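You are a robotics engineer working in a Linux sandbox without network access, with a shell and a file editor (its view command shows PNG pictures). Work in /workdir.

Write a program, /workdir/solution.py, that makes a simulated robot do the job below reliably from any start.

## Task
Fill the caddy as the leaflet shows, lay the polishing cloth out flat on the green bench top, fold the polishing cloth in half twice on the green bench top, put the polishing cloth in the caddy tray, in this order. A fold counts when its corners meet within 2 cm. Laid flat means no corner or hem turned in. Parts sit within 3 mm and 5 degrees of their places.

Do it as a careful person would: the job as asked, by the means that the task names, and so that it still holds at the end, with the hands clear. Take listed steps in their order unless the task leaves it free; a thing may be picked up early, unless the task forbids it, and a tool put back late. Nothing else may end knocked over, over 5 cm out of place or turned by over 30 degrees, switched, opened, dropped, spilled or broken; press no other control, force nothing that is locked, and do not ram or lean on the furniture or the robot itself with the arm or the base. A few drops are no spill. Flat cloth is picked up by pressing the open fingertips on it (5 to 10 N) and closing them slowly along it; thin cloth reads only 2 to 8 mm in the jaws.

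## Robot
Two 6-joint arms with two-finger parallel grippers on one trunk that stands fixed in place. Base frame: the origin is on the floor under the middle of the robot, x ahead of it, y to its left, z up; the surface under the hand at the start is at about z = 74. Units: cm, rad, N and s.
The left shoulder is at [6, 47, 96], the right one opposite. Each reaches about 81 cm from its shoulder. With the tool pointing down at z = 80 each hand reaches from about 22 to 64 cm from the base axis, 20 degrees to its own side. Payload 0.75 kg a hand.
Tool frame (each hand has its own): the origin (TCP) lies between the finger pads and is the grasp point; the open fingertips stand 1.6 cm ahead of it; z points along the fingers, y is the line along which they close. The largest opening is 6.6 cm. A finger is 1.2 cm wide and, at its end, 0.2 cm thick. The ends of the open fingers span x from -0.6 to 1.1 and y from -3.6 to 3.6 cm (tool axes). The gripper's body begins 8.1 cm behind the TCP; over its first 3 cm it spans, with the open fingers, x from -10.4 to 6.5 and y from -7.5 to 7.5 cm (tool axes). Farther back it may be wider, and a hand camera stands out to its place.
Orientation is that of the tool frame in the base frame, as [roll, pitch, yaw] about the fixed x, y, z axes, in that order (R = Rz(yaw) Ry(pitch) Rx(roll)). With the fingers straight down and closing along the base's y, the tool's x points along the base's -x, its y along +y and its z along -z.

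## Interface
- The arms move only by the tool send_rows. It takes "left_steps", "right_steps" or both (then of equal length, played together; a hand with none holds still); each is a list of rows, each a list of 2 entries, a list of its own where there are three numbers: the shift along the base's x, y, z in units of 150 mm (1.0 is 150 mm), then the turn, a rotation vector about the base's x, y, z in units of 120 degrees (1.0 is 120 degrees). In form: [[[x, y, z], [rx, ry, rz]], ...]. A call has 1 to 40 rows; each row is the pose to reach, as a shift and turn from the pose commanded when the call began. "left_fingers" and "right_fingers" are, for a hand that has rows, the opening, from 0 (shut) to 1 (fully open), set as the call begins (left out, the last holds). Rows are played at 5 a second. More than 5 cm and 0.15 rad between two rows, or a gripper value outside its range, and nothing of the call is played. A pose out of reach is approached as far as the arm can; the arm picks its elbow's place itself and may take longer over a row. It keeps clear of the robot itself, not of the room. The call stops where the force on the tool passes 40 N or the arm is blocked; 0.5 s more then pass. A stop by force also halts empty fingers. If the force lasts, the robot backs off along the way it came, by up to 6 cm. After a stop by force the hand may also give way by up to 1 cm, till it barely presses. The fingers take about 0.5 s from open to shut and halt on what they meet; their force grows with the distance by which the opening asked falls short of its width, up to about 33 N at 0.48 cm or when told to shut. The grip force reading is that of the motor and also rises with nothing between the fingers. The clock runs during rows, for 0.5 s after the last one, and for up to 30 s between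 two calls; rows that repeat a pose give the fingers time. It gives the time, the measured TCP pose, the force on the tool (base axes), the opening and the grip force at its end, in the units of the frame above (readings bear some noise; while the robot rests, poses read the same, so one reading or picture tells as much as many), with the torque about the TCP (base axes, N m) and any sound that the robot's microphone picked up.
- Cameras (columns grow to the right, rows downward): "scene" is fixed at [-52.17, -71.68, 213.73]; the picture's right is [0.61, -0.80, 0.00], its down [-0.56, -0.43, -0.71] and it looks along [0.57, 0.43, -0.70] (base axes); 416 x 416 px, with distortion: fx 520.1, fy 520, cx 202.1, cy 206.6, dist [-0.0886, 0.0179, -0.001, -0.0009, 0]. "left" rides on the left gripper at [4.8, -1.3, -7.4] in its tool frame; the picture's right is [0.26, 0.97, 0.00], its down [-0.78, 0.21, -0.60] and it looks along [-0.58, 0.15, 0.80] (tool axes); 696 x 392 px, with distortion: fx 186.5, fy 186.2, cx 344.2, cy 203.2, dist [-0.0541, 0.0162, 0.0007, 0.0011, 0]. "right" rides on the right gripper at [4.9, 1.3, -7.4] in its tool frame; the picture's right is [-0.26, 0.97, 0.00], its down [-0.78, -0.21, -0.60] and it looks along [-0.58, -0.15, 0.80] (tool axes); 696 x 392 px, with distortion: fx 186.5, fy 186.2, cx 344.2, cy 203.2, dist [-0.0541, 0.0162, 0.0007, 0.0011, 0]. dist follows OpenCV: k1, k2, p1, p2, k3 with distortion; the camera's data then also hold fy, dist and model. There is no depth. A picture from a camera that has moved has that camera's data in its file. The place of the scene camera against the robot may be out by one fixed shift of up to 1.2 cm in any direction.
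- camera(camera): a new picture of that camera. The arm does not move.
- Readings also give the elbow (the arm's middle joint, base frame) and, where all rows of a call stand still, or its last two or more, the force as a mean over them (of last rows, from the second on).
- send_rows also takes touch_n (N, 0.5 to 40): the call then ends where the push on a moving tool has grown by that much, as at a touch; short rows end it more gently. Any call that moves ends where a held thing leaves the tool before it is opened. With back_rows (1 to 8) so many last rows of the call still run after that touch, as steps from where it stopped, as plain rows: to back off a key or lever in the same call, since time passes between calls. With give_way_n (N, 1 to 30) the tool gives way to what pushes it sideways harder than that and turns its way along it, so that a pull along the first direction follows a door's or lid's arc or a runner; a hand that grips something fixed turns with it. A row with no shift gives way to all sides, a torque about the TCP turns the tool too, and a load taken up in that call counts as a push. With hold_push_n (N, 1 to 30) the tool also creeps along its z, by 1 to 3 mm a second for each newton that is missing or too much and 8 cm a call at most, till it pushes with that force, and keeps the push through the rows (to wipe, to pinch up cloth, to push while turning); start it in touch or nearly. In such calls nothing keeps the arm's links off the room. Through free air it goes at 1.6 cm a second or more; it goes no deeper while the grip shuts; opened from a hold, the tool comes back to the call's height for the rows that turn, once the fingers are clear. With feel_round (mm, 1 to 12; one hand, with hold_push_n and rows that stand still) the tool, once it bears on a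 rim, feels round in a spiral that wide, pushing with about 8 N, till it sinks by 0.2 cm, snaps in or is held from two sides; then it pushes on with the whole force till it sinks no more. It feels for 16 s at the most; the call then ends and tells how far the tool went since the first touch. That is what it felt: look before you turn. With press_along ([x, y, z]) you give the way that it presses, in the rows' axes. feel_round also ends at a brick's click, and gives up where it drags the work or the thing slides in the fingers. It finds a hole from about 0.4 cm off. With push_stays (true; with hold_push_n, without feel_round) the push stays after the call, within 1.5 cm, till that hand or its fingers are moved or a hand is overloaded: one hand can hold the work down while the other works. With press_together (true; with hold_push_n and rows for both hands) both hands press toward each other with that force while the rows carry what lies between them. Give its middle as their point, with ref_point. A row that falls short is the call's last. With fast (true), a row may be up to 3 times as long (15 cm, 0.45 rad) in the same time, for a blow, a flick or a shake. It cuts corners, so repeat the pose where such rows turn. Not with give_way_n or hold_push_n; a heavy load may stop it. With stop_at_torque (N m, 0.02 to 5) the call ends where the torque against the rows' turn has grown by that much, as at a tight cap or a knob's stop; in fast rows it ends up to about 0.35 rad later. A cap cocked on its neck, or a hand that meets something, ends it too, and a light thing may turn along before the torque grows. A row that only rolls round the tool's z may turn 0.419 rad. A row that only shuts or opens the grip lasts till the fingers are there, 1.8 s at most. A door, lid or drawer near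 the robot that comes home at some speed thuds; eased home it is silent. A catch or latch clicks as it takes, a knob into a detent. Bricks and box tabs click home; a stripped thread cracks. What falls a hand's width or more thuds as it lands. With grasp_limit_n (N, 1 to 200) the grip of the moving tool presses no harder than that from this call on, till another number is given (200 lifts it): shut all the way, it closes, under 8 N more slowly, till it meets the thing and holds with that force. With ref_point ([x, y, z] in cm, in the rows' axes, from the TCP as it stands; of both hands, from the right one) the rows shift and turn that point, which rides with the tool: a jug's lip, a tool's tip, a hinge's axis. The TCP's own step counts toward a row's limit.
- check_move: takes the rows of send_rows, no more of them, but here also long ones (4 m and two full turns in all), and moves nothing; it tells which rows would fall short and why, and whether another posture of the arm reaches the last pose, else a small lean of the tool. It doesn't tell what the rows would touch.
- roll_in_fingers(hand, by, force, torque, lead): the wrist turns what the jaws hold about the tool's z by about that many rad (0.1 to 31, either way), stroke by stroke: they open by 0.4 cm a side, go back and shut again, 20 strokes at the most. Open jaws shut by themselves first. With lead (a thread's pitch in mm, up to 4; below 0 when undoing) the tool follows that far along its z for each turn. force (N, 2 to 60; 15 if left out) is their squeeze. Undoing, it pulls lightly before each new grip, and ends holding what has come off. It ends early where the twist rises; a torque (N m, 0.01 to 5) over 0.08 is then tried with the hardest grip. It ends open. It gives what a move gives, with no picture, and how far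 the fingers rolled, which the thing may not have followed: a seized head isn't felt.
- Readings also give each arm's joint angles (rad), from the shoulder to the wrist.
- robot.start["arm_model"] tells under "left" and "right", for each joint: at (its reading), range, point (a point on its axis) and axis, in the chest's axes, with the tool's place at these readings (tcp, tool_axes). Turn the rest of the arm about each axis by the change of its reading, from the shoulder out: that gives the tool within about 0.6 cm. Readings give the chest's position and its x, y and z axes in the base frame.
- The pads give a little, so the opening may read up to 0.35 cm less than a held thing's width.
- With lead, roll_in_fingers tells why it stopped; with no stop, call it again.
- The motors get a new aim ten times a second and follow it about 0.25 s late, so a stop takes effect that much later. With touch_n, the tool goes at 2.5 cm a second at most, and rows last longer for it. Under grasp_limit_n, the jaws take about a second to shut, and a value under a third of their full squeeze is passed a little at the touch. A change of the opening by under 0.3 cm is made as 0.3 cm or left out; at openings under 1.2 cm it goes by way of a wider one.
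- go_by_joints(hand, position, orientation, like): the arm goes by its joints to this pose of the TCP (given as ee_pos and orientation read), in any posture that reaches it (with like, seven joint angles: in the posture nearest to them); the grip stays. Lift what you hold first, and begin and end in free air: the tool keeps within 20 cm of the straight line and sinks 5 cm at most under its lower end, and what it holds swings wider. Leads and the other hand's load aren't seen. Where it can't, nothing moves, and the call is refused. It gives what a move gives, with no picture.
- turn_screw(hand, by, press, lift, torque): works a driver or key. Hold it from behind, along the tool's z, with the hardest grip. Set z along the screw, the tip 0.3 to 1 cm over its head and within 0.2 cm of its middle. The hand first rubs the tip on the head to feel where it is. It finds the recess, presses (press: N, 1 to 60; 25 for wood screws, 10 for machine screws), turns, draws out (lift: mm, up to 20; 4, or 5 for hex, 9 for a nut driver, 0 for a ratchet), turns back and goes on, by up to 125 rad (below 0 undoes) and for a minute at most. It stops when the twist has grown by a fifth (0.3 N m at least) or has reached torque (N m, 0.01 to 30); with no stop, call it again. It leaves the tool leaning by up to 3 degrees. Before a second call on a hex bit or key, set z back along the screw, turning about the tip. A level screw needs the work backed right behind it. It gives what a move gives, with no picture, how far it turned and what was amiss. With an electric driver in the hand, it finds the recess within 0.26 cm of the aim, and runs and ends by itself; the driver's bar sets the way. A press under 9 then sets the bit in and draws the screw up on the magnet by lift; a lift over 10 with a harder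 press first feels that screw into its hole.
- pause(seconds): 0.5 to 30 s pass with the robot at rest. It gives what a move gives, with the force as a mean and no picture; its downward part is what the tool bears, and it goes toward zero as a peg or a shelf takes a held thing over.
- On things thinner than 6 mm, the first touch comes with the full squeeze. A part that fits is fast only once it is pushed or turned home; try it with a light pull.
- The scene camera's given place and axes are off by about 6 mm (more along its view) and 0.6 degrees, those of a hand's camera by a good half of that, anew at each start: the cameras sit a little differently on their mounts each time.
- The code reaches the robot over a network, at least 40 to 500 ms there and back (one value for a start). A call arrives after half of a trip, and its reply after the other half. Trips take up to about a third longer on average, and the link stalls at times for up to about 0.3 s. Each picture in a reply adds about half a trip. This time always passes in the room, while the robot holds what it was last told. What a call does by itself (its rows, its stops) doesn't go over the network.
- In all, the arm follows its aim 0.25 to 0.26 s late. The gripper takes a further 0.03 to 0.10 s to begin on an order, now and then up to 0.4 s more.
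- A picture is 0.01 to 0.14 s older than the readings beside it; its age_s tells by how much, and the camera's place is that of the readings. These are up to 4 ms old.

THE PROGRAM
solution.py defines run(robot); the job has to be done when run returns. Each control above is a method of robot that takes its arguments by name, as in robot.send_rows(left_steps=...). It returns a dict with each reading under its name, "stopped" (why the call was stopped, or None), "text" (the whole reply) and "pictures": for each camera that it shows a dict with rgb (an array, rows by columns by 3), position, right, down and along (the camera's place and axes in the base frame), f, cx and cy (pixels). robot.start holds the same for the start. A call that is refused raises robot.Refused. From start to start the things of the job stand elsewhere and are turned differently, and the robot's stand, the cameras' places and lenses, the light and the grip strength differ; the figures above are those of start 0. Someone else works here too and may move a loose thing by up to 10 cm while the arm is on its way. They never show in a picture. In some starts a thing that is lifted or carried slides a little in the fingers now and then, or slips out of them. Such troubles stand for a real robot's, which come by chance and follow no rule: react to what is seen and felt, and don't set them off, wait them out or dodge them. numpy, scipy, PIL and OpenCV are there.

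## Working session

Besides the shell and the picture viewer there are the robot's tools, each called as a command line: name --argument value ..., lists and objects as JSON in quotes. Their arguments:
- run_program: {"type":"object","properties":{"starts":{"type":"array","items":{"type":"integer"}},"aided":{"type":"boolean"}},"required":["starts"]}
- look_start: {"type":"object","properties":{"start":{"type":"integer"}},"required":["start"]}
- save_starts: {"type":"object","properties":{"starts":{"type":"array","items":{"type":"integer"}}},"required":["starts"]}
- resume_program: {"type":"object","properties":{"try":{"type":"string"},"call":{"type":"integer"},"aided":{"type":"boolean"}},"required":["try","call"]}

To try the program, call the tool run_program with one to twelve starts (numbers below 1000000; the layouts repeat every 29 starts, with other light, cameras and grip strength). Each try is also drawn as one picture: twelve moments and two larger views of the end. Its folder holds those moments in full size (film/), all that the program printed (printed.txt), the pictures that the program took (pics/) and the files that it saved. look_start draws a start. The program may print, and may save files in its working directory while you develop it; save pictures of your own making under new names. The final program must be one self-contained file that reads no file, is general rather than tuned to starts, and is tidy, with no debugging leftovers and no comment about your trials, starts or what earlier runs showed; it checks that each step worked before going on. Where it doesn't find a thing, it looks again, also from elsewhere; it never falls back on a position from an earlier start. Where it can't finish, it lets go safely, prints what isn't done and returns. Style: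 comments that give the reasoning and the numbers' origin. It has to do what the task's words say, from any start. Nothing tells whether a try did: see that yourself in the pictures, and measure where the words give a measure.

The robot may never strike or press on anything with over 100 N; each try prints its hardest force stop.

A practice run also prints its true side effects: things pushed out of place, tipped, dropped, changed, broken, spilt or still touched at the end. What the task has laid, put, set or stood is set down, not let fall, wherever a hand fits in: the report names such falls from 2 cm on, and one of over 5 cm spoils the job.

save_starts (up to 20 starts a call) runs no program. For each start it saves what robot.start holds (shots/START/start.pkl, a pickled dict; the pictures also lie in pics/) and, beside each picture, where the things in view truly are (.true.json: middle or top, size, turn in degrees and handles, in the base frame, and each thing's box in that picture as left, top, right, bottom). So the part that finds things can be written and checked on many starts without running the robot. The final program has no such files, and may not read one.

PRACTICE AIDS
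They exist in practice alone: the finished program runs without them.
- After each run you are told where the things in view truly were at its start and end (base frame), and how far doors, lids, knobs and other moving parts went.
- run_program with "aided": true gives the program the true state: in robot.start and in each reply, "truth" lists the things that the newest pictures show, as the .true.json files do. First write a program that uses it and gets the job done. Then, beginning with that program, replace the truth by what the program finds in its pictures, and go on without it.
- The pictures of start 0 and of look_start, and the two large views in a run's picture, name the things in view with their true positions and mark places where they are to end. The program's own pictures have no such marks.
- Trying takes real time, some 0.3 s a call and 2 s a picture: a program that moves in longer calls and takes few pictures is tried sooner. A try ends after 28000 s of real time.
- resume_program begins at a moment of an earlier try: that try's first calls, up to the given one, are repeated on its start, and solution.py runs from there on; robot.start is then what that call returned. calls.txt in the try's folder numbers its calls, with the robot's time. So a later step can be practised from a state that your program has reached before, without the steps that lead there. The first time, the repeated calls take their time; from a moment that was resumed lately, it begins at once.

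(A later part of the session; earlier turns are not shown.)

```bash
cd /workdir && wc -l src/*.py && cat build.sh && cat src/l_fold.py
```

```text
   379 src/a_geom.py
   163 src/b_view.py
   187 src/c_caddy.py
    24 src/cam.py
   339 src/d_bottle.py
    76 src/dbg.py
   146 src/e_scene.py
    37 src/expbase.py
   167 src/f_plan.py
   129 src/g_work.py
   212 src/h_fill.py
   150 src/i_cloth.py
   305 src/j_hands.py
   302 src/k_spread.py
    33 src/kin.py
   423 src/l_fold.py
  3072 total
#!/bin/sh
cat src/[a-z]_*.py src/dbg.py "$1" > solution.py && python3 -m py_compile solution.py && (python3 -m pyflakes solution.py 2>/dev/null | head)


# ---------------------------------------------------------------- folding the cloth

LEAN = 0.45                           # outward, it keeps the hands apart as they hold the strip's end
BESIDE = 3.2                          # how far from the strip's free corners the right hand holds it
DIP = 0.16                            # sets one fingertip a centimetre below the other
NARROWEST = 3.7                       # with narrower jaws at the bench's edge, the hand would touch the robot
SKEW = 16                             # degrees by which the strip points to the right
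LOW = ((0.5, 0.4), (1, 1.2))          # a release that strokes a standing fold down
STEEP = ((0.15, 1.0), (1, 3.0))       # a release that tips a standing end over without dragging it


def has_shape(outline, length, width, slack):
    """Whether the outline is that of the cloth folded to this length and width.

    Layers that lie 2 cm apart make the outline 1 to 2 cm larger; a fold's bulge takes up some.
    """
    corners, gap = outline.quadrangle()
    excess = norm(corners - np.roll(corners, 1, 0)) - [length, width, length, width]
    most = 0.25 + 0.03 * np.array([length, width] * 2)
    return gap < 1.15 + slack and excess.min() > -0.6 - slack and np.all(excess < most + slack)


def shows_cloth(view, points):
    """The share of the points in sight where the view shows the cloth."""
    pixels = view.project(points, spread=3.0)
    free = sample(view.free, pixels) > 0.99
    return (free & (sample(yellow(view).astype(np.float32), pixels) > 0.5)).sum() / max(free.sum(), 1)


class Folding(Spreading):
    """Folds the spread cloth twice and lays it in the tray."""

    def __init__(self, work):
        super().__init__(work)
        self.tries = 0                # of the step at hand

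    def run(self):
        """Take the steps in turn. Each needs the cloth in shape; where it isn't, it is spread anew."""
        steps = [(self.fold_once, None), (self.fold_again, (SIDE, SIDE / 2)), (self.put_in_tray, (SIDE / 2, SIDE / 2))]
        outline = self.look("heap")
        for start in range(4):
            outline = self.spread(outline, anew=start > 0)
            say("FLAT", self.rig.robot.n, self.rig.robot.t)
            stage, self.tries = 0, 0
            # What a fresh start hasn't made better is held to a looser measure.
            while self.tries < 3 and (has_shape(outline, *steps[stage][1], 0.2 * start) if stage else self.lies_flat(outline)):
                try:
                    last = steps[stage][0].__name__  # say(
                    steps[stage][0](outline)
                    stage, self.tries = stage + 1, 0
                except Trouble as trouble:
                    say("TROUBLE", last, trouble); last = "trouble"
                    self.tries += 1
                    self.let_go()
                    if stage == 2:
                        self.clear_tray()
                if stage == len(steps):
                    return
                outline = self.look(last)
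        raise Trouble("the cloth didn't keep its shape as it was folded")

    def sighted(self, pinch, outline, ends):
        """The pinch, moved to where the hand's own camera shows its side of the cloth to be."""
        if not np.isfinite(self.rate(pinch)):
            raise Trouble(f"the {pinch.arm.name} hand can't reach the cloth's side")
        view = self.hover(pinch, 8)
        shifts, fits = zip(*(outline.shift_in(view, end, 13.0) for end in ends))
        aside = outline.shift_in(view, pinch.tip, 6.0)[0] @ pinch.inward
        say("  sighted", pinch.arm.name, self.rig.robot.n, shifts[0][:2], shifts[1][:2], aside, fits, pinch.spot, np.degrees(pinch.tilt))
        if fits[1] < 0.5 or norm(shifts[1]) > 2:
            raise Trouble("the cloth is not where it was")
        line = unit(ends[1] - ends[0])
        return pinch.moved(pinch.tip + line * (np.mean(shifts, axis=0) @ line) + pinch.inward * aside)

    def take_sides(self, outline, pinches):
        """Make a pinch on the left and on the right side at once, so that neither drags the cloth."""
        corners = outline.quadrangle()[0]
        pinches = [self.sighted(pinches[i], outline, corners[[i, 3 - i]]) for i in (1, 0)][::-1]
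        empty = pinches
        for bias in BIASES:
            if self.pinch_up(*empty, bias=bias):
                return pinches
            empty = [pinch for pinch in pinches if not self.holds(pinch.arm, PLEAT)]
            for pinch in empty:
                self.rig.jaws(pinch.arm, pinch.opening)
        raise Trouble("the cloth's sides couldn't be pinched up")

    def fold_once(self, outline):
        """Fold to a strip along x, with the fold on the left.

        Lifted by the middles of two hems, the halves hang side by side and are drawn out on each other.
        """
        corners = outline.quadrangle()[0]
        # The near half comes to lie on top, and would be a little wider, above all at the right hand.
        middles = [far + unit(near - far) * (SIDE / 2 + more)
                   for (near, far), more in ((corners[[0, 3]], 0.1), (corners[[1, 2]], 0.4))]
        line = unit(middles[1] - middles[0])
        left, right = self.take_sides(outline, [
            Pinch(arm, middle, line * arm.side, middle + line * arm.side * 1.4, heading(line), WIDE)
            for arm, middle in zip(self.rig.arms, middles)])
        # It is laid askew, so that its free near corners come to the bench's edge and its fold doesn't.
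        line, way = toward(-SKEW), toward(-90 - SKEW)
        ends = [[self.scene.front + 5.1, -1.0, BENCH_Z] + way * WIDE / 2 + line * (1.4 + along)
                for along in (0, norm(right.spot - left.spot) + 0.3)]
        self.lay([glide(end, way, (SIDE - WIDE) / 2, 3) + [end + 0.9 * UP] for end in ends], [heading(line)] * 2)
        self.release({arm: -3 * way for arm in self.rig.arms})
        self.near = (ends[0] + ends[1]) / 2 + 6 * way

    def end_at(self, arm, outline, line, aside):
        """The point of the strip's near end that lies so far aside from the hand's own corner."""
        inward = np.cross(line, UP) * arm.side
        corner = outline.quadrangle()[0][int(arm is self.right)]
        # The corner itself is rounded, so the end is measured a little way from it.
        abreast = outline.points[np.abs((outline.points - corner) @ inward - max(aside, 1.8)) < 0.8]
        return corner + inward * aside + line * ((abreast - corner) @ line).min()

    def over_edge(self, hem, x):
        """The right hand with its outer fingertip at x, below the bench's top, and its inner one on the strip."""
        # Square to the edge but for 5 degrees, which keep the wrist within its range.
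        scoop = Pinch(self.right, hem, AHEAD, np.r_[x + MAX_OPENING / 2, hem[1] + 0.2, 0], -1.48, MAX_OPENING, DIP, 0.1)
        scoop.pose = lifted(scoop.pose, 0.2 - MAX_OPENING * DIP)
        return scoop

    def draw_hems(self, scoop, stroke):
        """Bear on the strip, draw it along by the stroke, and raise the outer fingertip over the bench's edge."""
        arm = self.right
        self.touch_down([scoop])
        self.press([scoop], 1, 3)
        say("  down", tipz(scoop), true_cloth(self))
        # The outer fingertip ends on the bench's front, and the hand swings outward for the rest.
        inner = tips_of(arm.pose)[0] + arm.width / 2
        opening = max(inner - stroke - self.scene.front, NARROWEST)
        swing = max(tips_of(arm.pose)[0] - self.scene.front - opening / 2 + V["extra"], 0)
        self.press([scoop], opening / MAX_OPENING, 4, slide=swing / 3, dips=[-swing / 30])
        for _ in range(3):
            say("   drawing", stroke, opening, swing, tipz(scoop), arm.grip, true_cloth(self))
            if arm.width < opening + 0.35:
                break
            self.press([scoop], opening / MAX_OPENING, 3, slide=0.25)
        self.rig.look(arm)  # say(
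        # Pressed on the bench's front, the fingertip would catch there. So it backs off as it rises:
        # by what the arm has given way, and a little more.
        spot = at_height(tips_of(arm.pose), BENCH_Z + V["rise"]) - V["back"] * AHEAD
        upright = rot_of(np.cross(UP, scoop.across) * 0.11) @ scoop.pose[1]
        self.lines({arm: [on_tips(spot, upright)]}, 4, hold=2, opening={arm: max(arm.width, opening)})
        say("  risen", tipz(scoop), true_cloth(self)); self.rig.look(arm)

    def draw_back(self, outline, line, distance):
        """Draw the strip away from the bench's edge, with a fingertip that bears on its far part."""
        spot = outline.middle + 7 * line
        drag = Pinch(self.right, spot, -line, spot - 2 * line, heading(line) + np.pi / 2, PINCH, 0.1)
        self.hover(drag, 4)
        self.touch_down([drag])
        self.press([drag], 1, 3)
        self.press([drag], 1, 4, slide=distance + 0.4)                 # the arm gives way by 0.4 cm
        self.lines({self.right: [lifted(self.right.pose, 5)]}, 8)
        say("  drawn back", distance, true_cloth(self))

    def take_corners(self, outline, line):
        """Scoop up both layers beside their corners, at the bench's edge.

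        On the bench, a fingertip rides over the lower hem and a pinch takes the top layer alone.
        But a fingertip that bears on the strip draws both layers along. So the inner one draws their
        hems against the outer one, which stands before the bench and then rises from under them.
        """
        arm, seen = self.right, self.end_at(self.right, outline, line, BESIDE)
        hem = seen
        for _ in range(5):
            view = self.hover(self.over_edge(hem, self.scene.front - 0.7), 5.5)
            self.see_front([view])
            shift, fit = outline.shift_in(view, seen, 4.5, hem - seen)
            hem, front = seen + shift, self.scene.front
            say("  end", self.rig.robot.n, hem[:2], fit, front, true_cloth(self))
            if fit < 0.5 or not -0.7 < hem[0] - front < MAX_OPENING - 1.5:
                raise Trouble("the strip's end is not at the bench's edge")
            x = min(front - 0.7, hem[0] - 0.4)
            # The last stroke goes on well beyond the finger, as the lower hem may lie back a little.
            if hem[0] - front < 0.9:
                self.draw_hems(self.over_edge(hem, x), hem[0] - front + V["more"])
                break
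            self.draw_hems(self.over_edge(hem, x), hem[0] - front - 0.2)
            hem = np.r_[max(hem[0] - 2.3, front + 0.2), hem[1:]]
        # The hand rises a little as it shuts, or its inner fingertip would draw the top layer into a pleat.
        # Once the hems stand upright, the outer finger stays put, or it would curl them over.
        pose = arm.goal
        for opening, back, rise in V["steps"]:
            self.lines({arm: [(pose[0] + [-back, 0, rise], pose[1])]}, 4, hold=1, opening={arm: opening})
            say("   rising", tips_of(arm.pose), arm.width, true_cloth(self)); self.rig.look(arm)
        self.rig.shut(arm)
        say("  shut", tips_of(arm.pose), arm.width, self.rig.robot.t, true_cloth(self)); self.rig.look(arm)
        # Lowered and drawn aside, the end lies straight again and the left hand has room.
        self.rig.move(arm, (pose[0] + [0.3, -0.5, 1.1], pose[1]), speed=6, hold=1)
        say("  down", arm.width, true_cloth(self)); self.rig.look(arm)
        # Two layers read 0.24 cm and one 0.17 cm, with the hem. As grips differ, later tries ask for less.
        if not self.holds(arm, 0.195 - 0.02 * self.tries):
            raise Trouble("the strip's corners couldn't be scooped up")

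    def scoop_up(self, scoop, shove=0.0, rise=0.0):
        """Shut the jaws on the cloth's edge, with the outer fingertip first shoved against it."""
        arm = scoop.arm
        self.touch_down([scoop])
        self.press([scoop], 1, 5)
        if shove:
            self.press([scoop], 1, 4, slide=-shove)
        # Between the steps the hand sinks, which keeps its outer fingertip down.
        for opening in np.arange(scoop.opening - 1, 1.1, -1):
            self.press([scoop], opening / scoop.opening, 2, sink=0.7 * scoop.dip)
            if arm.width > opening + 0.45 and arm.grip > 8:
                raise Trouble(f"the {arm.name} hand's fingertip has caught")
        say("  nearly", tipz(scoop))
        if rise:
            self.lines({arm: [lifted(arm.pose, rise)]}, 4, hold=1)
            self.rig.shut(arm)
        else:
            self.press([scoop], 0, 3)
        say("  shut", tipz(scoop), true_cloth(self)); self.rig.look(arm)

    def take_fold(self, outline, line, shift):
        """The left hand scoops up the near end of the strip's fold, whose bulge keeps it off the bench."""
        seen = self.end_at(self.left, outline, line, 0.8)
        end = seen + shift
        scoop = Pinch(self.left, end, AHEAD, end + AHEAD * (WIDE / 2 - 0.65), np.pi / 2, WIDE, 0.17, LEAN)
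        view = self.hover(scoop)
        self.see_front([view])
        shift, fit = outline.shift_in(view, seen - np.cross(UP, line), 4.0, shift)
        end = seen + shift
        say("  fold end", self.rig.robot.n, shift[:2], fit, end)
        if fit < 0.5 or end[0] < self.scene.front - 0.7:
            raise Trouble("the left hand can't reach the strip's end")
        # Its outer fingertip has to stand on the bench, if need be on the cloth: beside it, it would catch.
        scoop = scoop.moved(end + AHEAD * max(self.scene.front + 1.1 - end[0], 0))
        self.scoop_up(scoop, rise=V["lrise"])
        return scoop.hold

    def within_reach(self, arm, spot):
        """The spot, drawn up to 3 cm toward the shoulder if the fingertips can't get there."""
        for short in np.arange(0, 3.1, 0.5):
            nearer = spot - short * flat(arm.bearing(spot))
            if self.holding(arm, nearer + 0.5 * flat(arm.bearing(spot)), 0.0, LEAN) is not None:
                break
        return nearer

    def fold_again(self, outline):
        """Turn the strip's near end over onto its far one, to a square with that fold toward the robot."""
        corners = outline.quadrangle()[0]
        line = unit(corners[2:].sum(0) - corners[:2].sum(0))
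        overhang = self.scene.front - self.end_at(self.right, outline, line, BESIDE)[0]
        if overhang > 0.3:            # a hem that droops would go under the fingertip
            self.draw_back(outline, line, overhang + 0.5)
            outline = self.look("drawn")
            corners = outline.quadrangle()[0]
            line = unit(corners[2:].sum(0) - corners[:2].sum(0))
        across = np.cross(UP, line)
        self.take_corners(outline, line)
        drawn = min(self.scene.front - 2.4 - corners[1, 0], 0) * AHEAD            # the whole strip has followed
        place = at_height(tips_of(self.right.pose), BENCH_Z)
        holders = {self.right: 0.0}   # how far to the left of the right hand each hand is

        def lead(spots, turn, speed, hold=1, lean=LEAN):
            self.carry({arm: [(self.within_reach(arm, spot + flat(turn + np.pi / 2) * aside), turn + arm.side * np.pi / 2)
                              for spot in spots] for arm, aside in holders.items()}, speed, hold, lean)

        try:
            # With less slack than this, the hands would pull against each other and jump as they open.
            holders = {self.left: (self.take_fold(outline, line, drawn) - place) @ across + V["taut"], **holders}
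            lead([place + 2 * line + 6 * UP], heading(line), 7)
            bared = np.array([place + line * x + across * y for x in (0, 0.5, 1) for y in np.arange(1, 6, 0.5)])
            share = shows_cloth(self.rig.look(self.right), bared)
            say("  lifted", self.rig.robot.n, self.left.width, self.right.width, "stayed", share, holders[self.left], true_cloth(self))
            if share > 0.5:
                raise Trouble("the lower layer stayed on the bench")
        except Trouble:
            # Laid back, the strip can be taken up again.
            if self.left in holders:
                with suppress(Trouble):
                    lead([place + 0.5 * line + 0.8 * UP], heading(line), 7, lean=(LEAN + 0.1, 0.15))
            else:
                self.release({self.left: -0.3 * AHEAD}, WIDE + 0.5)
            self.release({arm: -line for arm in holders}, 3.0, STEEP)
            raise
        # The far end is out of the left hand's reach, so the strip is drawn nearer first.
        back = place + line * (self.scene.front - 2.6 - place[0])
        lead([back + 3 * line + 8.5 * UP, back + 11.3 * UP], heading(line), 9)
        say("  dragged", true_cloth(self))
        lead([back + 4 * line + 12.5 * UP, back + 9.5 * line + 11.5 * UP], heading(line), 9, 3)
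        corner, turn = self.far_end(back + 15 * line, line)
        # Let go, the corners reach 2.3 cm beyond the jaws. Scooped askew, they are 0.7 cm farther aside.
        end, line, upright = corner + rot_z(turn) @ [-2.3, BESIDE + 0.2, 0], flat(turn), (LEAN, V["lean"])
        lead([end - 7 * line + 8 * UP, end - 2.5 * line + 4 * UP, end - 0.7 * line + 2 * UP, end + 0.9 * UP], turn, 7, 2, upright)
        say("  laid", end, tips_of(self.right.pose), tips_of(self.left.pose), self.left.force, true_cloth(self)); self.rig.look(self.right)
        # The left hand leans far back, so its rear finger tips the end over as it rises.
        self.release({self.left: 1.5 * line}, 2.4, STEEP)
        self.rig.settle(self.right, self.right.goal, 0.2, 2)
        say("  left off", tips_of(self.right.pose), true_cloth(self)); self.rig.look(self.right)
        self.release({self.right: V["way"] * line}, V["open"], V["steep"])
        say("  released", tips_of(self.right.pose), true_cloth(self))
        self.near = corner + [-8, 8, 0]

    def far_end(self, beyond, line):
        """The right corner of the strip's far end, and that end's turn, as the right hand sees them."""
        outline = Outline([self.rig.look(self.right)], self.scene)
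        points = outline.points[~outline.hidden & ((outline.points - beyond) @ line > 0)]
        if len(points) < 40:
            raise Trouble("the strip's far end was not seen")
        left, right = (at_height(points[(points @ flat(heading(line) + way)).argmax()], BENCH_Z) for way in (0.8, -0.8))
        # A finger may hide the right corner, so the end is taken to be as wide as the strip.
        right = left + unit(right - left) * max(norm(right - left), SIDE / 2 - 0.4)
        say("  far", self.rig.robot.n, left, right, true_cloth(self))
        return right, np.clip(heading(left - right) - np.pi / 2, heading(line) - 0.13, heading(line) + 0.13)

    def side_view(self, corner, way, tilt=60, distance=12):
        """A low view across the square's diagonal, which shows the open corner's profile."""
        self.work.go(self.right, aimed(corner - 1.5 * way + 1.5 * UP, distance, heading(way) + np.pi / 2, tilt), opening=0)
        return self.rig.look(self.right)

    def smooth(self, corner, way, height=0.85, presses=(), past=2.0):
        """Stroke the square's open corner down, outward along the diagonal."""
        arm = self.right
        dab = Pinch(arm, corner, -way, corner, heading(way) + np.pi / 2, 0.0)
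        at = lambda inset, up: (dab.pose[0] - inset * way + up * UP, dab.pose[1])
        self.work.go(arm, at(7, 5), opening=0)
        self.lines({arm: [at(7, height + 0.1)]}, 8, hold=1)
        self.rig.settle(arm, at(7, height + 0.1), 0.2, 2)
        say("  low", tips_of(arm.pose), true_cloth(self))
        for inset in presses:
            self.lines({arm: [at(inset, height)]}, 5, hold=1)
            say("  at", tips_of(arm.pose), true_cloth(self)); self.rig.look(arm)
            self.press([dab], 0, 4)
            say("  pressed", tips_of(arm.pose), arm.force, true_cloth(self)); self.rig.look(arm)
            self.lines({arm: [at(inset, height + 0.2)]}, 5)
        if past:
            self.lines({arm: [at(-past, height)]}, 5, hold=1)
            say("  past", tips_of(arm.pose), true_cloth(self))
        self.lines({arm: [lifted(arm.goal, 5)]}, 9)
        say("  smoothed", true_cloth(self))

    def see_tray(self):
        """A view from above the tray, which also tells where the caddy stands now."""
        self.work.park(self.right)
        view = self.view_of(self.left, in_caddy(self.scene.caddy, (TRAY_X + 2, 0, 0)), 26)
        origin, rot, count = self.work.caddy_in(view, (8, 5, 3, 2.5), (1.0, 0.03))
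        say("  caddy", self.rig.robot.n, count, origin[:2] - self.scene.caddy[:2], heading(rot[:, 0]) - self.scene.caddy[2])
        if count >= 35:
            self.scene.move_caddy(np.r_[origin[:2], heading(rot[:, 0])])
        return view, count

    def take_side(self, outline, along):
        """Scoop up the square by its left side, so far from the middle, and lift that; return where, and its line."""
        arm, corners = self.left, outline.quadrangle()[0]
        line = unit(corners[3] - corners[0])
        middle, inward = (corners[0] + corners[3]) / 2 + along * line, np.cross(line, UP)
        abreast = outline.points[np.abs((outline.points - middle) @ line) < 1.0]
        edge = middle + inward * ((abreast - middle) @ inward).min()
        opening, dip, shove, rise = V["side"]
        scoop = Pinch(arm, edge, inward, edge + (opening / 2 - 0.7) * inward, heading(line), opening, dip)
        say("  side", V["side"], along, self.rate(scoop), scoop.spot, scoop.tilt, true_cloth(self))
        if not np.isfinite(self.rate(scoop)):
            raise Trouble("the left hand can't reach the folded cloth")
        shift, fit = outline.shift_in(self.hover(scoop), edge, 6)
        if fit < 0.5:
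            raise Trouble("the cloth is not where it was")
        scoop = scoop.moved(edge + inward * (shift @ inward))
        self.scoop_up(scoop, shove, rise)
        start = at_height(tips_of(arm.pose), BENCH_Z)
        self.carry({arm: [(start + height * UP, heading(line)) for height in (2.5, 6)]}, 6, lean=0.2)
        bared = np.array([scoop.tip + line * x + inward * y for x in np.arange(0, 3.1, 0.5) for y in (0.9, 1.3)])
        share = shows_cloth(self.rig.look(arm), bared)
        say("  up", self.rig.robot.n, start, scoop.tip, line, arm.width, "stayed", share, true_cloth(self))
        if share > 0.5:
            self.carry({arm: [(start + 1.2 * UP, heading(line))]}, 6, lean=0.2)
            self.release({arm: -inward}, 1.8, LOW)
            raise Trouble("the cloth's lower half stayed on the bench")
        return start, line

    def put_in_tray(self, outline):
        """Draw the square over the caddy's wall by the middle of its left side."""
        if self.see_tray()[1] < 15:
            self.work.look_again()
        arm, caddy = self.left, self.scene.caddy
        # Nearer to the second fold, the halves lie closer together.
        start, _ = self.take_side(outline, -1.2 * self.tries)
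        # Its right side stays on the bench, then on the wall: hanging free, it would fall open.
        wall = -CADDY_HALF[1]
        way = [start + [0, 1.5, 6]] + [in_caddy(caddy, (TRAY_X + 1, y, z)) for y, z in (
            (wall + 1, 7), (wall + 7, 7), (3, 4.5), (6.3, 2.6), (6.8, 1.8))]
        self.carry({arm: [(spot, caddy[2]) for spot in way]}, 7, lean=0.2)
        say("  drawn", tips_of(arm.pose), true_cloth(self)); self.rig.look(arm)
        self.release({arm: flat(caddy[2] + np.pi / 2)}, 1.8, LOW)
        say("  in tray", true_cloth(self))
        outline = self.by_tray()
        reach = np.abs((outline.points - in_caddy(self.scene.caddy, (TRAY_X, 0, 0))) @ rot_z(self.scene.caddy[2]))[:, :2].max()
        # Seen from above, the tray's rim is 10.3 cm from its middle.
        if outline.area < 100 or reach > 11.2 or not has_shape(outline, SIDE / 2, SIDE / 2, 0.8):
            raise Trouble("the cloth doesn't lie folded in the tray")
        self.work.park(arm)

    def by_tray(self):
        """The outline of what lies of the cloth in the tray and round it."""
        view = self.see_tray()[0]
        outline = Outline([view], self.scene, in_tray=True)
        outline.views = [view]; corners, gap = outline.quadrangle(); say("TRAY", self.rig.robot.n, self.rig.robot.t, round(outline.area / SIDE ** 2, 3), norm(corners - np.roll(corners, 1, 0)), round(float(gap), 2), corners[:, :2] - self.scene.caddy[:2], true_cloth(self))
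        return outline

    def clear_tray(self):
        """After a mishap: if the cloth lies in the tray or over its wall, lift it back onto the bench."""
        for bias in BIASES:
            outline = self.by_tray()
            if outline.area < 40 or (outline.points[:, 1] - self.scene.caddy[1]).max() < -CADDY_HALF[1] - 0.5:
                return
            cells = (outline.middle + grid(*[np.arange(-12, 12.1, 0.75)] * 2, 0.0)).reshape(-1, 3)
            room = np.minimum(outline.depth(cells), self.scene.caddy_distance(cells + 4 * UP) - 2)
            spot = cells[room.argmax()]
            floor = CADDY_FLOOR * (spot[1] > self.scene.caddy[1] - CADDY_HALF[1])
            pinch = Pinch(self.left, spot, AHEAD, spot, np.pi / 2, 5.0)
            pinch.pose = lifted(pinch.pose, floor + 0.3)
            self.work.go(self.left, lifted(pinch.pose, 8), opening=pinch.opening)
            if self.pinch_up(pinch, bias=bias):
                self.rig.move(self.left, lifted(pinch.pose, 8), speed=10)
            self.let_go()
        raise Trouble("the cloth couldn't be taken out of the tray again")
V = dict(taut=0.15, lrise=0.3, side=(4.0, 0.42, 1.6, 0.0), more=2.0, rise=0.9, back=0.35, lean=0.3, extra=0.3, way=3.5, open=WIDE, steep=STEEP, steps=((3.0, 0, 0.35), (2.2, 0, 0.6), (1.3, 0.35, 0.7)))  # say(
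```

```bash
cd /workdir && cat src/k_spread.py && cat src/dbg.py 2>/dev/null || ls; cat tmp/low.py
```

```text
# ---------------------------------------------------------------- spreading the cloth

NEAR_X = 28.5                         # where the spread cloth's near edge is to lie
AHEAD = np.array([1.0, 0.0, 0.0])
HANG = np.array([37.0, 0.0, 130.0])   # from here the cloth hangs within both hands' reach


def toward(degrees):
    return flat(np.radians(degrees))


class Spreading(Handling):
    """Lays the cloth out flat.

    Whatever hangs lowest is a corner, and under that hangs the opposite one. Stretched between
    the two, the cloth is laid down as a doubled triangle, whose top layer ends in a third corner.
    From two neighbouring corners it hangs open. Corners that trail as it is laid come to lie
    flat, so it is laid away from the robot first, and then back by those.
    """

    def __init__(self, work):
        super().__init__(work)
        # The cloth's left edge: clear of the caddy, and where both hands reach it.
        self.edge = min(self.scene.caddy[1] - 15, 3.0)
        self.near = np.array([48, self.scene.caddy[1] - 53, BENCH_Z])
        # The near hem is laid a little stretched, or it keeps a wrinkle.
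        self.endings = [(self.spot(NEAR_X, -0.3, 0.1), toward(-45)), (self.spot(NEAR_X, SIDE + 0.3, 0.1), toward(45))]

    def spot(self, x, across, height):
        """A point so far to the right of the cloth's left edge and so high over the bench."""
        return np.array([x, self.edge - across, BENCH_Z + height])

    def look(self, tag=""):
        self.work.park(self.left)
        outline = self.survey(self.near)
        self.near = outline.middle
        corners, gap = outline.quadrangle()  # say(
        dump(self, outline, tag); say("LOOK", tag, self.rig.robot.n, self.rig.robot.t, len(outline.views), round(outline.area / SIDE ** 2, 3), norm(corners - np.roll(corners, 1, 0)), round(float(gap), 2), true_cloth(self))
        return outline

    def hang_up(self, outline):
        """The right hand pinches the cloth near a tip of its outline, and lifts it."""
        cells = (outline.middle + grid(*[np.arange(-24, 24.1, 0.75)] * 2, 0.0)).reshape(-1, 3)
        tips = np.array([tip for _, tip, _, _ in outline.corners()] or [outline.middle])
        costs = 3 * np.maximum(2.8 - outline.depth(cells), 0) + norm(cells[:, None] - tips).min(1)
        costs += np.maximum(norm((cells - self.right.shoulder)[:, :2]) - 56, 0) - 0.5 * norm(cells - outline.middle)
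        costs += 3 * np.maximum(6 - self.scene.caddy_distance(cells), 0) + 3 * np.maximum(self.scene.front + 4 - cells[:, 0], 0)
        spot = cells[costs.argmin()]
        inward = unit(outline.middle - spot + 0.01 * AHEAD)
        lines = [(spot, flat(heading(inward) + turn), abs(turn)) for turn in (0, 0.5, -0.5, 1, -1)]
        pinch, = self.best_of(self.choices(self.right, spot, inward, lines, 5.0))
        self.work.go(self.right, self.scene.raised(self.right, pinch.pose, 12), opening=pinch.opening)
        say("  heap", true_tip(self, spot))
        if not self.pinch_up(pinch):
            raise Trouble("the cloth couldn't be pinched up")
        self.carry({self.right: [(at_height(0.8 * spot + 0.2 * HANG, 108), pinch.yaw),
                                 (HANG, self.right.bearing(HANG) + np.pi / 2)]}, 18)

    def go_round(self, arm, turn):
        """Move the level, open hand on an arc round the hanging cloth, to point at it from there."""
        now = wrap(heading(arm.pose[1][:, 2]) - arm.bearing(HANG))
        turns = np.linspace(now, turn, 2 + int(abs(turn - now) / 0.2))[1:]
        self.rig.move(arm, *[aimed(at_height(HANG, 94), 18, arm.bearing(HANG) + t, 90) for t in turns], speed=25, hold=2)

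    def look_round(self, arm, holder):
        """The cloth hanging from the other hand, seen from straight on and from both sides."""
        self.work.go(arm, aimed(at_height(HANG, 94), 18, arm.bearing(HANG), 90), opening=MAX_OPENING)
        views = [self.rig.look(arm)]
        for side in (-1, 1):
            self.go_round(arm, side * arm.side * np.pi / 4)
            views.append(self.rig.look(arm))
        hanging = Hanging(views, tips_of(holder.pose))
        say("HANG", arm.name, self.rig.robot.n, self.rig.robot.t, hanging.length, hanging.tip, true_cloth(self))
        if hanging.tip[2] < 102.5 or holder.pose[0][2] < HANG[2] - 5:
            return hanging
        # Seen from far below, a tip can't be told from what hangs in front of it.
        self.carry({holder: [(HANG - 12 * UP, yaw_of(holder.pose[1]))]})
        return self.look_round(arm, holder)

    def take_tip(self, arm, hanging, height):
        """Shut the level jaws so high above the hanging cloth's tip, and tell whether they hold it."""
        tail, point = hanging.section(height + 1.4, 5), hanging.section(height, 3).mean(0)
        yaw = min(arm.bearing(HANG) + np.radians([45, -45]), key=lambda a: np.ptp(tail @ flat(a + np.pi / 2)))
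        self.go_round(arm, yaw - arm.bearing(HANG))
        # Low down the wrist has to clear the robot's platform, higher up its straight posture.
        before, pose = (aimed(point, short, yaw, 75 + 1.2 * (point[2] - 88)) for short in (9, 0))
        self.rig.move(arm, before)
        self.rig.move(arm, pose, speed=10, hold=2)
        self.rig.shut(arm)
        say("  grip", arm.name, self.rig.robot.n, np.degrees(yaw).round(), arm.pose[0], arm.pose[0] - pose[0], arm.width, true_near(self, arm))
        if self.holds(arm):
            self.rig.move(arm, (pose[0], rot_z(arm.bearing(pose[0]) - yaw) @ pose[1]))
            return True
        self.rig.move(arm, before, opening=MAX_OPENING)
        self.go_round(arm, 0)
        return False

    def pass_on(self, arm, other, length):
        """The hand that holds the tip lifts it, as the other one lets go."""
        # The old hold goes round and down to its own side first, so that the cloth doesn't fall far.
        spots = np.linspace(tips_of(arm.pose), at_height(HANG, 110), 4)[1:]
        aparts = min(0.88 * length, 27) * unit([[0, other.side, up] for up in (0.7, 0.1, -0.4)])
        self.carry({arm: [(spot, arm.bearing(spot)) for spot in spots],
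                    other: [(spot, other.bearing(spot)) for spot in spots + aparts]}, 18, lean=0.6)
        self.rig.jaws(other, MAX_OPENING)
        self.rig.swing(other, (other.pose[0] - 12 * flat(other.bearing(HANG)) + 3 * UP, other.pose[1]))
        # From jaws that lie one above the other, the cloth hangs straightest.
        self.carry({arm: [(HANG, arm.bearing(HANG) - arm.side * np.pi / 2)]}, 12, hold=3)

    def take_diagonal(self):
        """Pass the cloth from hand to hand till they hold opposite corners; return how far apart."""
        free, holder, misses = self.left, self.right, 0
        for enough in (35, 35, 34, 33, 32, 32):
            hanging = self.look_round(free, holder)
            if not self.take_tip(free, hanging, 2.5 if misses else 1.6):
                # Turned another way, it shows another outline.
                misses += 1
                yaw = holder.bearing(HANG) - holder.side * (0.5 if misses % 2 else 2.3)
                self.carry({holder: [(tips_of(holder.pose), yaw)]}, hold=5)
            elif hanging.length > enough:     # from a corner it hangs 44 cm, less the grip and its curling
                return min(hanging.length + (-0.4 if misses else 0.5), 38.5)
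            else:
                self.pass_on(free, holder, hanging.length)
                free, holder, misses = holder, free, 0
        raise Trouble("two opposite corners were not found")

    def bring_both(self, ends, yaws, rises=(0.25, 0.55, 0.85, 1), shares=(0, 0.15, 0.55, 1), lean=0.0):
        """Bring both hands to their ends, upward first, with the cloth between them kept as taut."""
        starts, ends = np.array([tips_of(arm.pose) for arm in self.rig.arms]), np.array(ends)
        lines = np.array([starts[1] - starts[0], ends[1] - ends[0]])
        ways = {}
        for arm, start, end, yaw, side in zip(self.rig.arms, starts, ends, yaws, (-1, 1)):
            first = wrap(yaw_of(arm.pose[1]) - arm.bearing(start)) + arm.bearing(start)
            last = wrap(yaw - arm.bearing(end)) + arm.bearing(end)
            ways[arm] = []
            for share, rise in zip(shares, rises):
                middle = starts.mean(0) + (ends - starts).mean(0) * [share, share, rise]
                half = unit([1 - share, share] @ unit(lines)) * ([1 - share, share] @ norm(lines)) / 2
                ways[arm].append((middle + side * half, first + (last - first) * share))
        self.carry(ways, 16, hold=4, lean=lean)
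        say("  hang", self.rig.robot.t, np.degrees(yaws).round(), norm(lines[1]), true_cloth(self))

    def lay(self, ways, yaws, lean=0.0, above=3.0):
        """Lift the cloth till it hangs clear above the start of both hands' ways, and lead it along them."""
        self.bring_both([way[0] + above * UP for way in ways], yaws, lean=lean)
        self.rig.look()  # say(
        self.carry({arm: [(spot, yaw) for spot in way] for arm, way, yaw in zip(self.rig.arms, ways, yaws)}, 11, lean=lean)
        say("  laid", true_cloth(self))

    def lay_triangle(self, span):
        """Stretch the diagonal and lay the two halves on each other; the left hand keeps hold."""
        yaws, steps = (-np.pi / 2, np.pi / 2), (0.25, 0.5, 0.75, 1)
        self.bring_both([self.spot(44, 1.5 + across, 35) for across in (0, span)], yaws, steps, steps)
        ways = [glide(self.spot(30, 1.5 + across, 0), AHEAD, 24, 3) for across in (0, span)]
        self.carry({arm: [(spot, yaw) for spot in (way[0] + 4 * UP, *way)]
                    for arm, way, yaw in zip(self.rig.arms, ways, yaws)}, 12, lean=0.35)
        self.release({self.right: 3 * toward(-90)})
        return self.spot(50, 1.5 + span / 2, 0)

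    def take_apex(self, near):
        """The right hand pinches the triangle's top layer, which may end 7 cm short of the lower one."""
        pinch = None
        for depth in (0, 9, 6.5):
            if pinch:
                self.undo(pinch)
            outline = Outline([self.view_of(self.right, near - 3 * AHEAD, 30)], self.scene)
            outline.views = [self.rig.last_view]; dump(self, outline, "apex"); say("APEX", depth, self.rig.robot.n, self.rig.robot.t, true_cloth(self))
            points = outline.points[np.abs(outline.points[:, 1] - near[1]) < 13]
            if outline.area < 150 or not len(points):
                raise Trouble("the cloth's free corners were not seen")
            tip = points[points[:, 0].argmax()]
            if depth:
                spot = tip - AHEAD * np.clip(tip[0] - 36.5, 6.5, depth)
                spots = [(spot, flat(turn), abs(abs(turn) - 0.8)) for turn in np.arange(-1.2, 1.3, 0.4)]
                choices = self.choices(self.right, tip, -AHEAD, spots)
            else:
                choices = self.at_corner(self.right, outline, tip, -AHEAD)
            pinch = self.take(self.best_of(choices, beside=self.left.pose)[0], outline, 9.0)
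            if self.right.width < 0.29:       # a pleat of one layer reads up to 0.27 cm
                break
        return pinch

    def lay_away(self, lengths, acrosses, yaws):
        """Draw the cloth out away from the robot, from so far below each hand and right of its edge.

        Its lower end is let down in front of the bench, whose edge then combs the corners out.
        The hands stay above the bottles till the near hem is well on the bench, and sink short of them.
        """
        front = self.scene.front
        ways = [[self.spot(x, 1 + across, max(length - less, 10))
                 for x, less in ((front - 3.3, 1), (front - 3.3, 9), (33, 14), (44, 17), (56.5, 17.5))]
                + [self.spot(52.5, 1 + across, 5.5)] for length, across in zip(lengths, acrosses)]
        self.lay(ways, yaws, 0.25)
        self.release({arm: 0 * AHEAD for arm in self.rig.arms}, 3.0)
        self.near = self.spot(43, SIDE / 2, 0)

    def near_corners(self, outline):
        """The outline's near left and near right tip, each as doubt, tip and inward direction."""
        corners, found = outline.corners(), []
        for way in (toward(135), toward(-135)):
            point = outline.points[(outline.points @ way).argmax()]
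            close = [corner[:3] for corner in corners if norm(corner[1] - point) < 3]
            found.append(close[0] if close else (9.0, point, -way))
        say("  near", [(doubt, true_tip(self, tip), round(np.degrees(heading(inward)))) for doubt, tip, inward in found], norm(found[0][1] - found[1][1]))
        return found

    def take_both(self, outline, pinches):
        """Make two pinches, one after the other, since each draws the cloth along a little."""
        return [self.take(pinch, outline) for pinch in pinches]

    def turn_round(self, outline, corners):
        """Lay the cloth away from the robot by its near tips, so that the far ones come near."""
        pinches = self.best_of(*(self.at_corner(arm, outline, tip, inward, 1.8)
                                 for arm, (_, tip, inward) in zip(self.rig.arms, corners)))
        # Where the holds lie on the cloth, going by its near hem and the better of its corners.
        point, hem = outline.longest_edge(-AHEAD)
        lengths = [SIDE - (pinch.hold - point) @ np.cross(UP, hem) for pinch in pinches]
        left = corners[0][1] if corners[0][0] < corners[1][0] else corners[1][1] - SIDE * hem
        acrosses = np.array([(pinch.spot - left) @ hem for pinch in pinches])
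        say("  turn", np.degrees(heading(hem)), lengths, acrosses)
        pinches = self.take_both(outline, pinches)
        self.lay_away(np.clip(lengths, 17, 29), acrosses - acrosses[0] + np.clip(acrosses[0], 2, 7), [pinch.yaw for pinch in pinches])

    def lay_flat(self, outline, corners):
        """Let the cloth hang from its near hem and draw it out toward the robot."""
        choices, hem = [], unit(corners[1][1] - corners[0][1])
        square = np.cross(UP, hem)
        for arm, (_, tip, _), ending in zip(self.rig.arms, corners, self.endings):
            # Square to the hem and 2.5 cm from the corner, a pleat can be drawn out again.
            edge = outline.points[norm(outline.points - tip - hem * arm.side * 2.5).argmin()]
            choices.append(self.choices(arm, tip, unit(hem * arm.side + square),
                                        [(edge + square * (PINCH / 2 + 1), square, 0)], ending=ending))
        pinches = self.take_both(outline, self.best_of(*choices))
        laid = [pinch.moved(*ending) for pinch, ending in zip(pinches, self.endings)]
        self.lay([glide(p.hold, AHEAD, NEAR_X + SIDE - p.hold[0], 4.5) for p in laid], [p.yaw for p in laid])
        self.undo(*laid)
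        self.near = self.spot(NEAR_X + 14, SIDE / 2, 0)

    def open_out(self, outline):
        """Get from any heap to the cloth lying open."""
        self.hang_up(outline)
        pinch = self.take_apex(self.lay_triangle(self.take_diagonal()))
        span = max(norm(tips_of(self.left.pose) - tips_of(self.right.pose)), 22)
        self.lay_away([SIDE - 2, SIDE - 0.7 * norm(pinch.hold - pinch.tip)], [2, 1.5 + span], (-np.pi / 2, pinch.yaw))

    @staticmethod
    def lies_flat(outline):
        corners, gap = outline.quadrangle()
        return gap < 1.1 and np.abs(norm(corners - np.roll(corners, 1, 0)) - SIDE).max() < 1.3

    def spread(self, outline, anew=False):
        """Work on the cloth till it lies flat, and return its outline; anew, it is taken up in any case."""
        troubles, turns, laid = 0, 0, False
        for attempt in range(14):
            if self.lies_flat(outline) and (attempt or not anew):
                return outline
            if self.rig.robot.t > LIMIT[0]: raise Abort("late")  # say(
            corners = self.near_corners(outline)
            apart = norm(corners[0][1] - corners[1][1])
            # A side that is folded in seldom comes out by turning the cloth round more than twice.
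            stuck = troubles > 1 or turns > 1 + 2 * (apart > SIDE - 1.5)
            try:
                if outline.area < 0.55 * SIDE ** 2 or not 18 < apart < SIDE + 2 or stuck:
                    last = "open_out"  # say(
                    if self.rig.robot.t > LIMIT[0] - 130: raise Abort("late")  # say(
                    turns, laid = 0, False
                    self.open_out(outline)
                elif not troubles and not laid and apart > SIDE - 1.5 and all(
                        doubt < 1.6 and tip[0] > self.scene.front + 1 for doubt, tip, _ in corners):
                    last = "lay_flat"  # say(
                    turns, laid = 0, True         # a hem that this leaves tucked under would stay so a second time
                    self.lay_flat(outline, corners)
                else:
                    last = "turn_round"  # say(
                    turns, laid = turns + 1, False
                    self.turn_round(outline, corners)
                troubles = 0
            except Trouble as trouble:
                say("TROUBLE", last, trouble); last = "let_go"
                troubles += 1
                self.let_go()
            outline = self.look(last)
        raise Trouble("the cloth wouldn't lie flat")

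    def let_go(self):
        """After a mishap: lower what is still held onto the bench, open the jaws and rise."""
        holders = [arm for arm in self.rig.arms if self.holds(arm)]
        # One hand is enough to lower the cloth, and two might pull against each other.
        for arm in sorted(self.rig.arms, key=lambda arm: arm in holders[-1:]):
            if arm in holders[-1:] and tips_of(arm.pose)[2] > BENCH_Z + 4:
                # It is lifted clear of the caddy and the bench's edge, and let down on free bench.
                self.near = self.spot(42, 16 - 3 * arm.side, 3)
                spots = [at_height(0.7 * tips_of(arm.pose) + 0.3 * HANG, 118), at_height(self.near, 118), self.near]
                with suppress(Trouble):
                    self.carry({arm: [(spot, arm.bearing(spot)) for spot in spots]}, 16)
            self.rig.jaws(arm, 4.0)
            if arm.pose[0][2] < ABOVE_ALL:
                self.rig.swing(arm, self.scene.raised(arm, arm.pose, ABOVE_ALL - arm.pose[0][2]), speed=12)
            self.work.park(arm)
LIMIT = [1e9]  # say(
import pickle, time
RANGE=[[-3.05433,3.05433],[-1.81514,1.22173],[0,0],[0.03491,3.10669],[-3.05433,3.05433],[-1.8326,2.19911],[-3.05433,3.05433]]
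MODEL={'left':{'point':[0,[6,47,0]],'range':RANGE},'right':{'point':[0,[6,-47,0]],'range':RANGE}}
class Spy:
    """development only: logs every call"""
    def __init__(s,robot): s._r=robot; s.start=dict(robot.start); s.start.setdefault('arm_model',MODEL); s.start.setdefault('chest position',[0,0,96]); s.Refused=robot.Refused; s.log=[]; s.last=robot.start; s.t=0; s.n=0
    def __getattr__(s,name):
        f=getattr(s._r,name)
        def call(**k):
            r=f(**k); s.last=r; s.t=r.get('time_s',s.t)
            d={a:b for a,b in r.items() if a!='pictures'}; d.update(call=name,args=k,n=len(s.log)+1)
            if name=='camera': d['pic']={a:b for a,b in r['pictures'][k['camera']].items() if a!='rgb'}
            s.log.append(d); s.n=len(s.log); return r
        return call
    def truth(s,name):
        for d in s.log[::-1]+[s.start]:
            for t in d.get('truth') or []:
                if name in t['name']: return t
    def save(s): pickle.dump(s.log,open('log.pkl','wb'))
LOG=open('log.txt','w')
def _f(x): return np.round(x,2).tolist() if isinstance(x,(np.ndarray,float,np.floating)) else [_f(y) for y in x] if isinstance(x,(list,tuple)) else x
def say(*a):
    print(*[_f(x) for x in a],file=LOG,flush=True)
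def run(robot):
    spy=Spy(robot)
    try: main(spy)
    except Exception:
        import traceback; say(traceback.format_exc()); print('EXC',traceback.format_exc()[-200:])
    finally: spy.save()
KEY=dict(oil='oil',wax='wax',lube='lubricant',gloss='gloss',string='cleaner')
def true_of(f,b):
    """estimated middle less the true one, both in the caddy's frame"""
    r=f.rig.robot; t=r.truth(KEY[b.name]); c=r.truth('care caddy')
    if not t or not c: return ''
    o,R=caddy_pose(f.scene.caddy); true=(np.array(t['centre'])-[*c['centre'][:2],74])@rot_z(np.radians(c['yaw']+90))
    return f"err {np.round((b.at(b.height/2)-o)@R-true,2).tolist()} tilt {t['tilt']}/{np.degrees(np.arccos(b.axis[2])):.1f}"

class Abort(Exception): pass
NTROUBLE=[0,3]
def abort_check():
    NTROUBLE[0]+=1
    if NTROUBLE[0]>=NTROUBLE[1]: raise Abort('too many troubles')
def true_corners(f):
    r=f.rig.robot; t=r.truth('polishing'); c=r.truth('care caddy')
    if not t or not c: return None,None
    if 'frame' not in r.__dict__: r.frame=(f.scene.caddy.copy(),np.array([*c['centre'][:2],74]),rot_z(np.radians(c['yaw']+90)))
    return in_caddy(r.frame[0],(np.array(t['own_corners'])-r.frame[1])@r.frame[2]),t
def true_cloth(f):
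    C,t=true_corners(f)
    return '' if C is None else f"T{(C-[0,0,74]).round(1).tolist()} open {t['lies_open']} top {t['top_z']}".replace(', ',',')
def true_tip(f,p):
    C,t=true_corners(f)
    if C is None: return ''
    i=norm((C-p)[:,:2]).argmin(); return f"c{i} {(p-C[i])[:2].round(1).tolist()}"
def dump(f,O,tag):
    """top view of a survey"""
    half,sc=25,6; m=np.array([45,f.edge-17]); n=2*half*sc; a=half-np.arange(n)/sc
    cells=grid(m[0]+a,m[1]+a,74.1); im=np.zeros((n,n,3),np.float32)
    for v in O.views[::-1]:
        u=v.project(cells); k=sample(v.free,u)>.99; im[k]=sample(v.rgb,u)[k]
    px=lambda p:(int((m[1]+half-p[1])*sc),int((m[0]+half-p[0])*sc))
    for p,h in zip(O.points[::3],O.hidden[::3]): cv2.circle(im,px(p),0,(255,0,0) if h else (0,0,255))
    for d,t,i,_ in O.corners()[:5]: cv2.putText(im,f'{d:.1f}',px(t-1.5*i),0,.4,(0,0,0))
    C=true_corners(f)[0]
    for k,c in enumerate([] if C is None else C): cv2.circle(im,px(c),3+k,(255,0,255) if c[2]<74.4 else (255,255,255))
    cv2.putText(im,f'{START} {f.rig.robot.n} {tag}',(2,12),0,.45,(255,255,255))
    cv2.imwrite(f'top_{f.rig.robot.n:04d}.png',np.clip(im,0,255).astype(np.uint8)[...,::-1])
import os
START=int(os.getcwd().split('start')[-1].split('_')[0]) if 'start' in os.getcwd() else 0
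def true_near(f,arm):
    C,t=true_corners(f)
    if C is None: return ''
    p,R=arm.pose; i=norm(C-p).argmin(); return f"c{i} in tool {((C[i]-p)@R).round(1).tolist()}"
def tipz(p):
    a=p.arm; P,R=a.pose; s=-np.sign(R[:,1]@p.across); t=min((P+R@[x,s*a.width/2,TIP] for x in(-.6,1.1)),key=lambda t:t[2])
    return [float((t-p.tip)@p.inward),float(t[2]-74),a.width,float(a.force[2])]
from dev import *
import re
for d in '058_start540 058_start541 058_start543 058_start546 058_start547 058_start549 058_start550 057_start513 057_start526'.split():
    R=Run(d); cal=pickle.load(open(f'/workdir/runs/{d}/cal.pkl','rb'))
    for a,(o,m) in zip(R.arms,cal[0]): a.offsets,a.mount=o,m
    for v in R.views:
        if v.name!='scene': v.refresh()
    L=open(f'/workdir/runs/{d}/log.txt').read()
    m=re.search(r'LOOK fold_again (\d+) \S+ (\d) .*?T(\[\[.*?\]\])',L); n=int(m[1]); T=np.array(eval(m[3]))
    sc=Scene(R.arms,cal[1]); O=Outline([v for v in R.views if v.n<=n and v.name=='right'][-int(m[2]):],sc); C=O.quadrangle()[0]
    LV=[v for v in R.views if v.n>n and v.name=='left'][1:3]
    res=[]
    sh,fit=O.shift_in(LV[0],(C[0]+C[3])/2,13); sh2,_=O.shift_in(LV[0],(C[0]+C[3])/2,6); inw=np.cross(unit(C[3]-C[0]),UP); sh2=inw*(sh2@inw)
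    for v,s in((LV[0],sh2),(LV[0],sh),(LV[1],sh2)):
        c=O.points[(O.points@unit(C[2]-C[0])).argmax()]+s; way=unit(at_height(c-v.pose[0],0)); side=np.cross(UP,way); te=(v.pose[0][2]-74)/norm((c-v.pose[0])[:2])
        t=np.arange(-3,3.01,.1); z=np.arange(-3,4,.05)
        u=v.project(c+t[None,:,None]*side+z[:,None,None]*UP,spread=3.0); y=sample(yellow(v).astype(np.float32),u)>.3; f=sample(v.free,u)>.99
        top=np.where((y&f).any(0),z[len(z)-1-(y&f)[::-1].argmax(0)],-3)
        res+=[f'e{np.degrees(np.arctan(te)):.0f} {top.max():.2f} @{t[top.argmax()]:.1f}']
    print(d[-3:],'h',T[:,2].max(),'spread',np.linalg.norm(T[:,None]-T,axis=2).max().round(1),sh[:2],sh2[:2],res)
```

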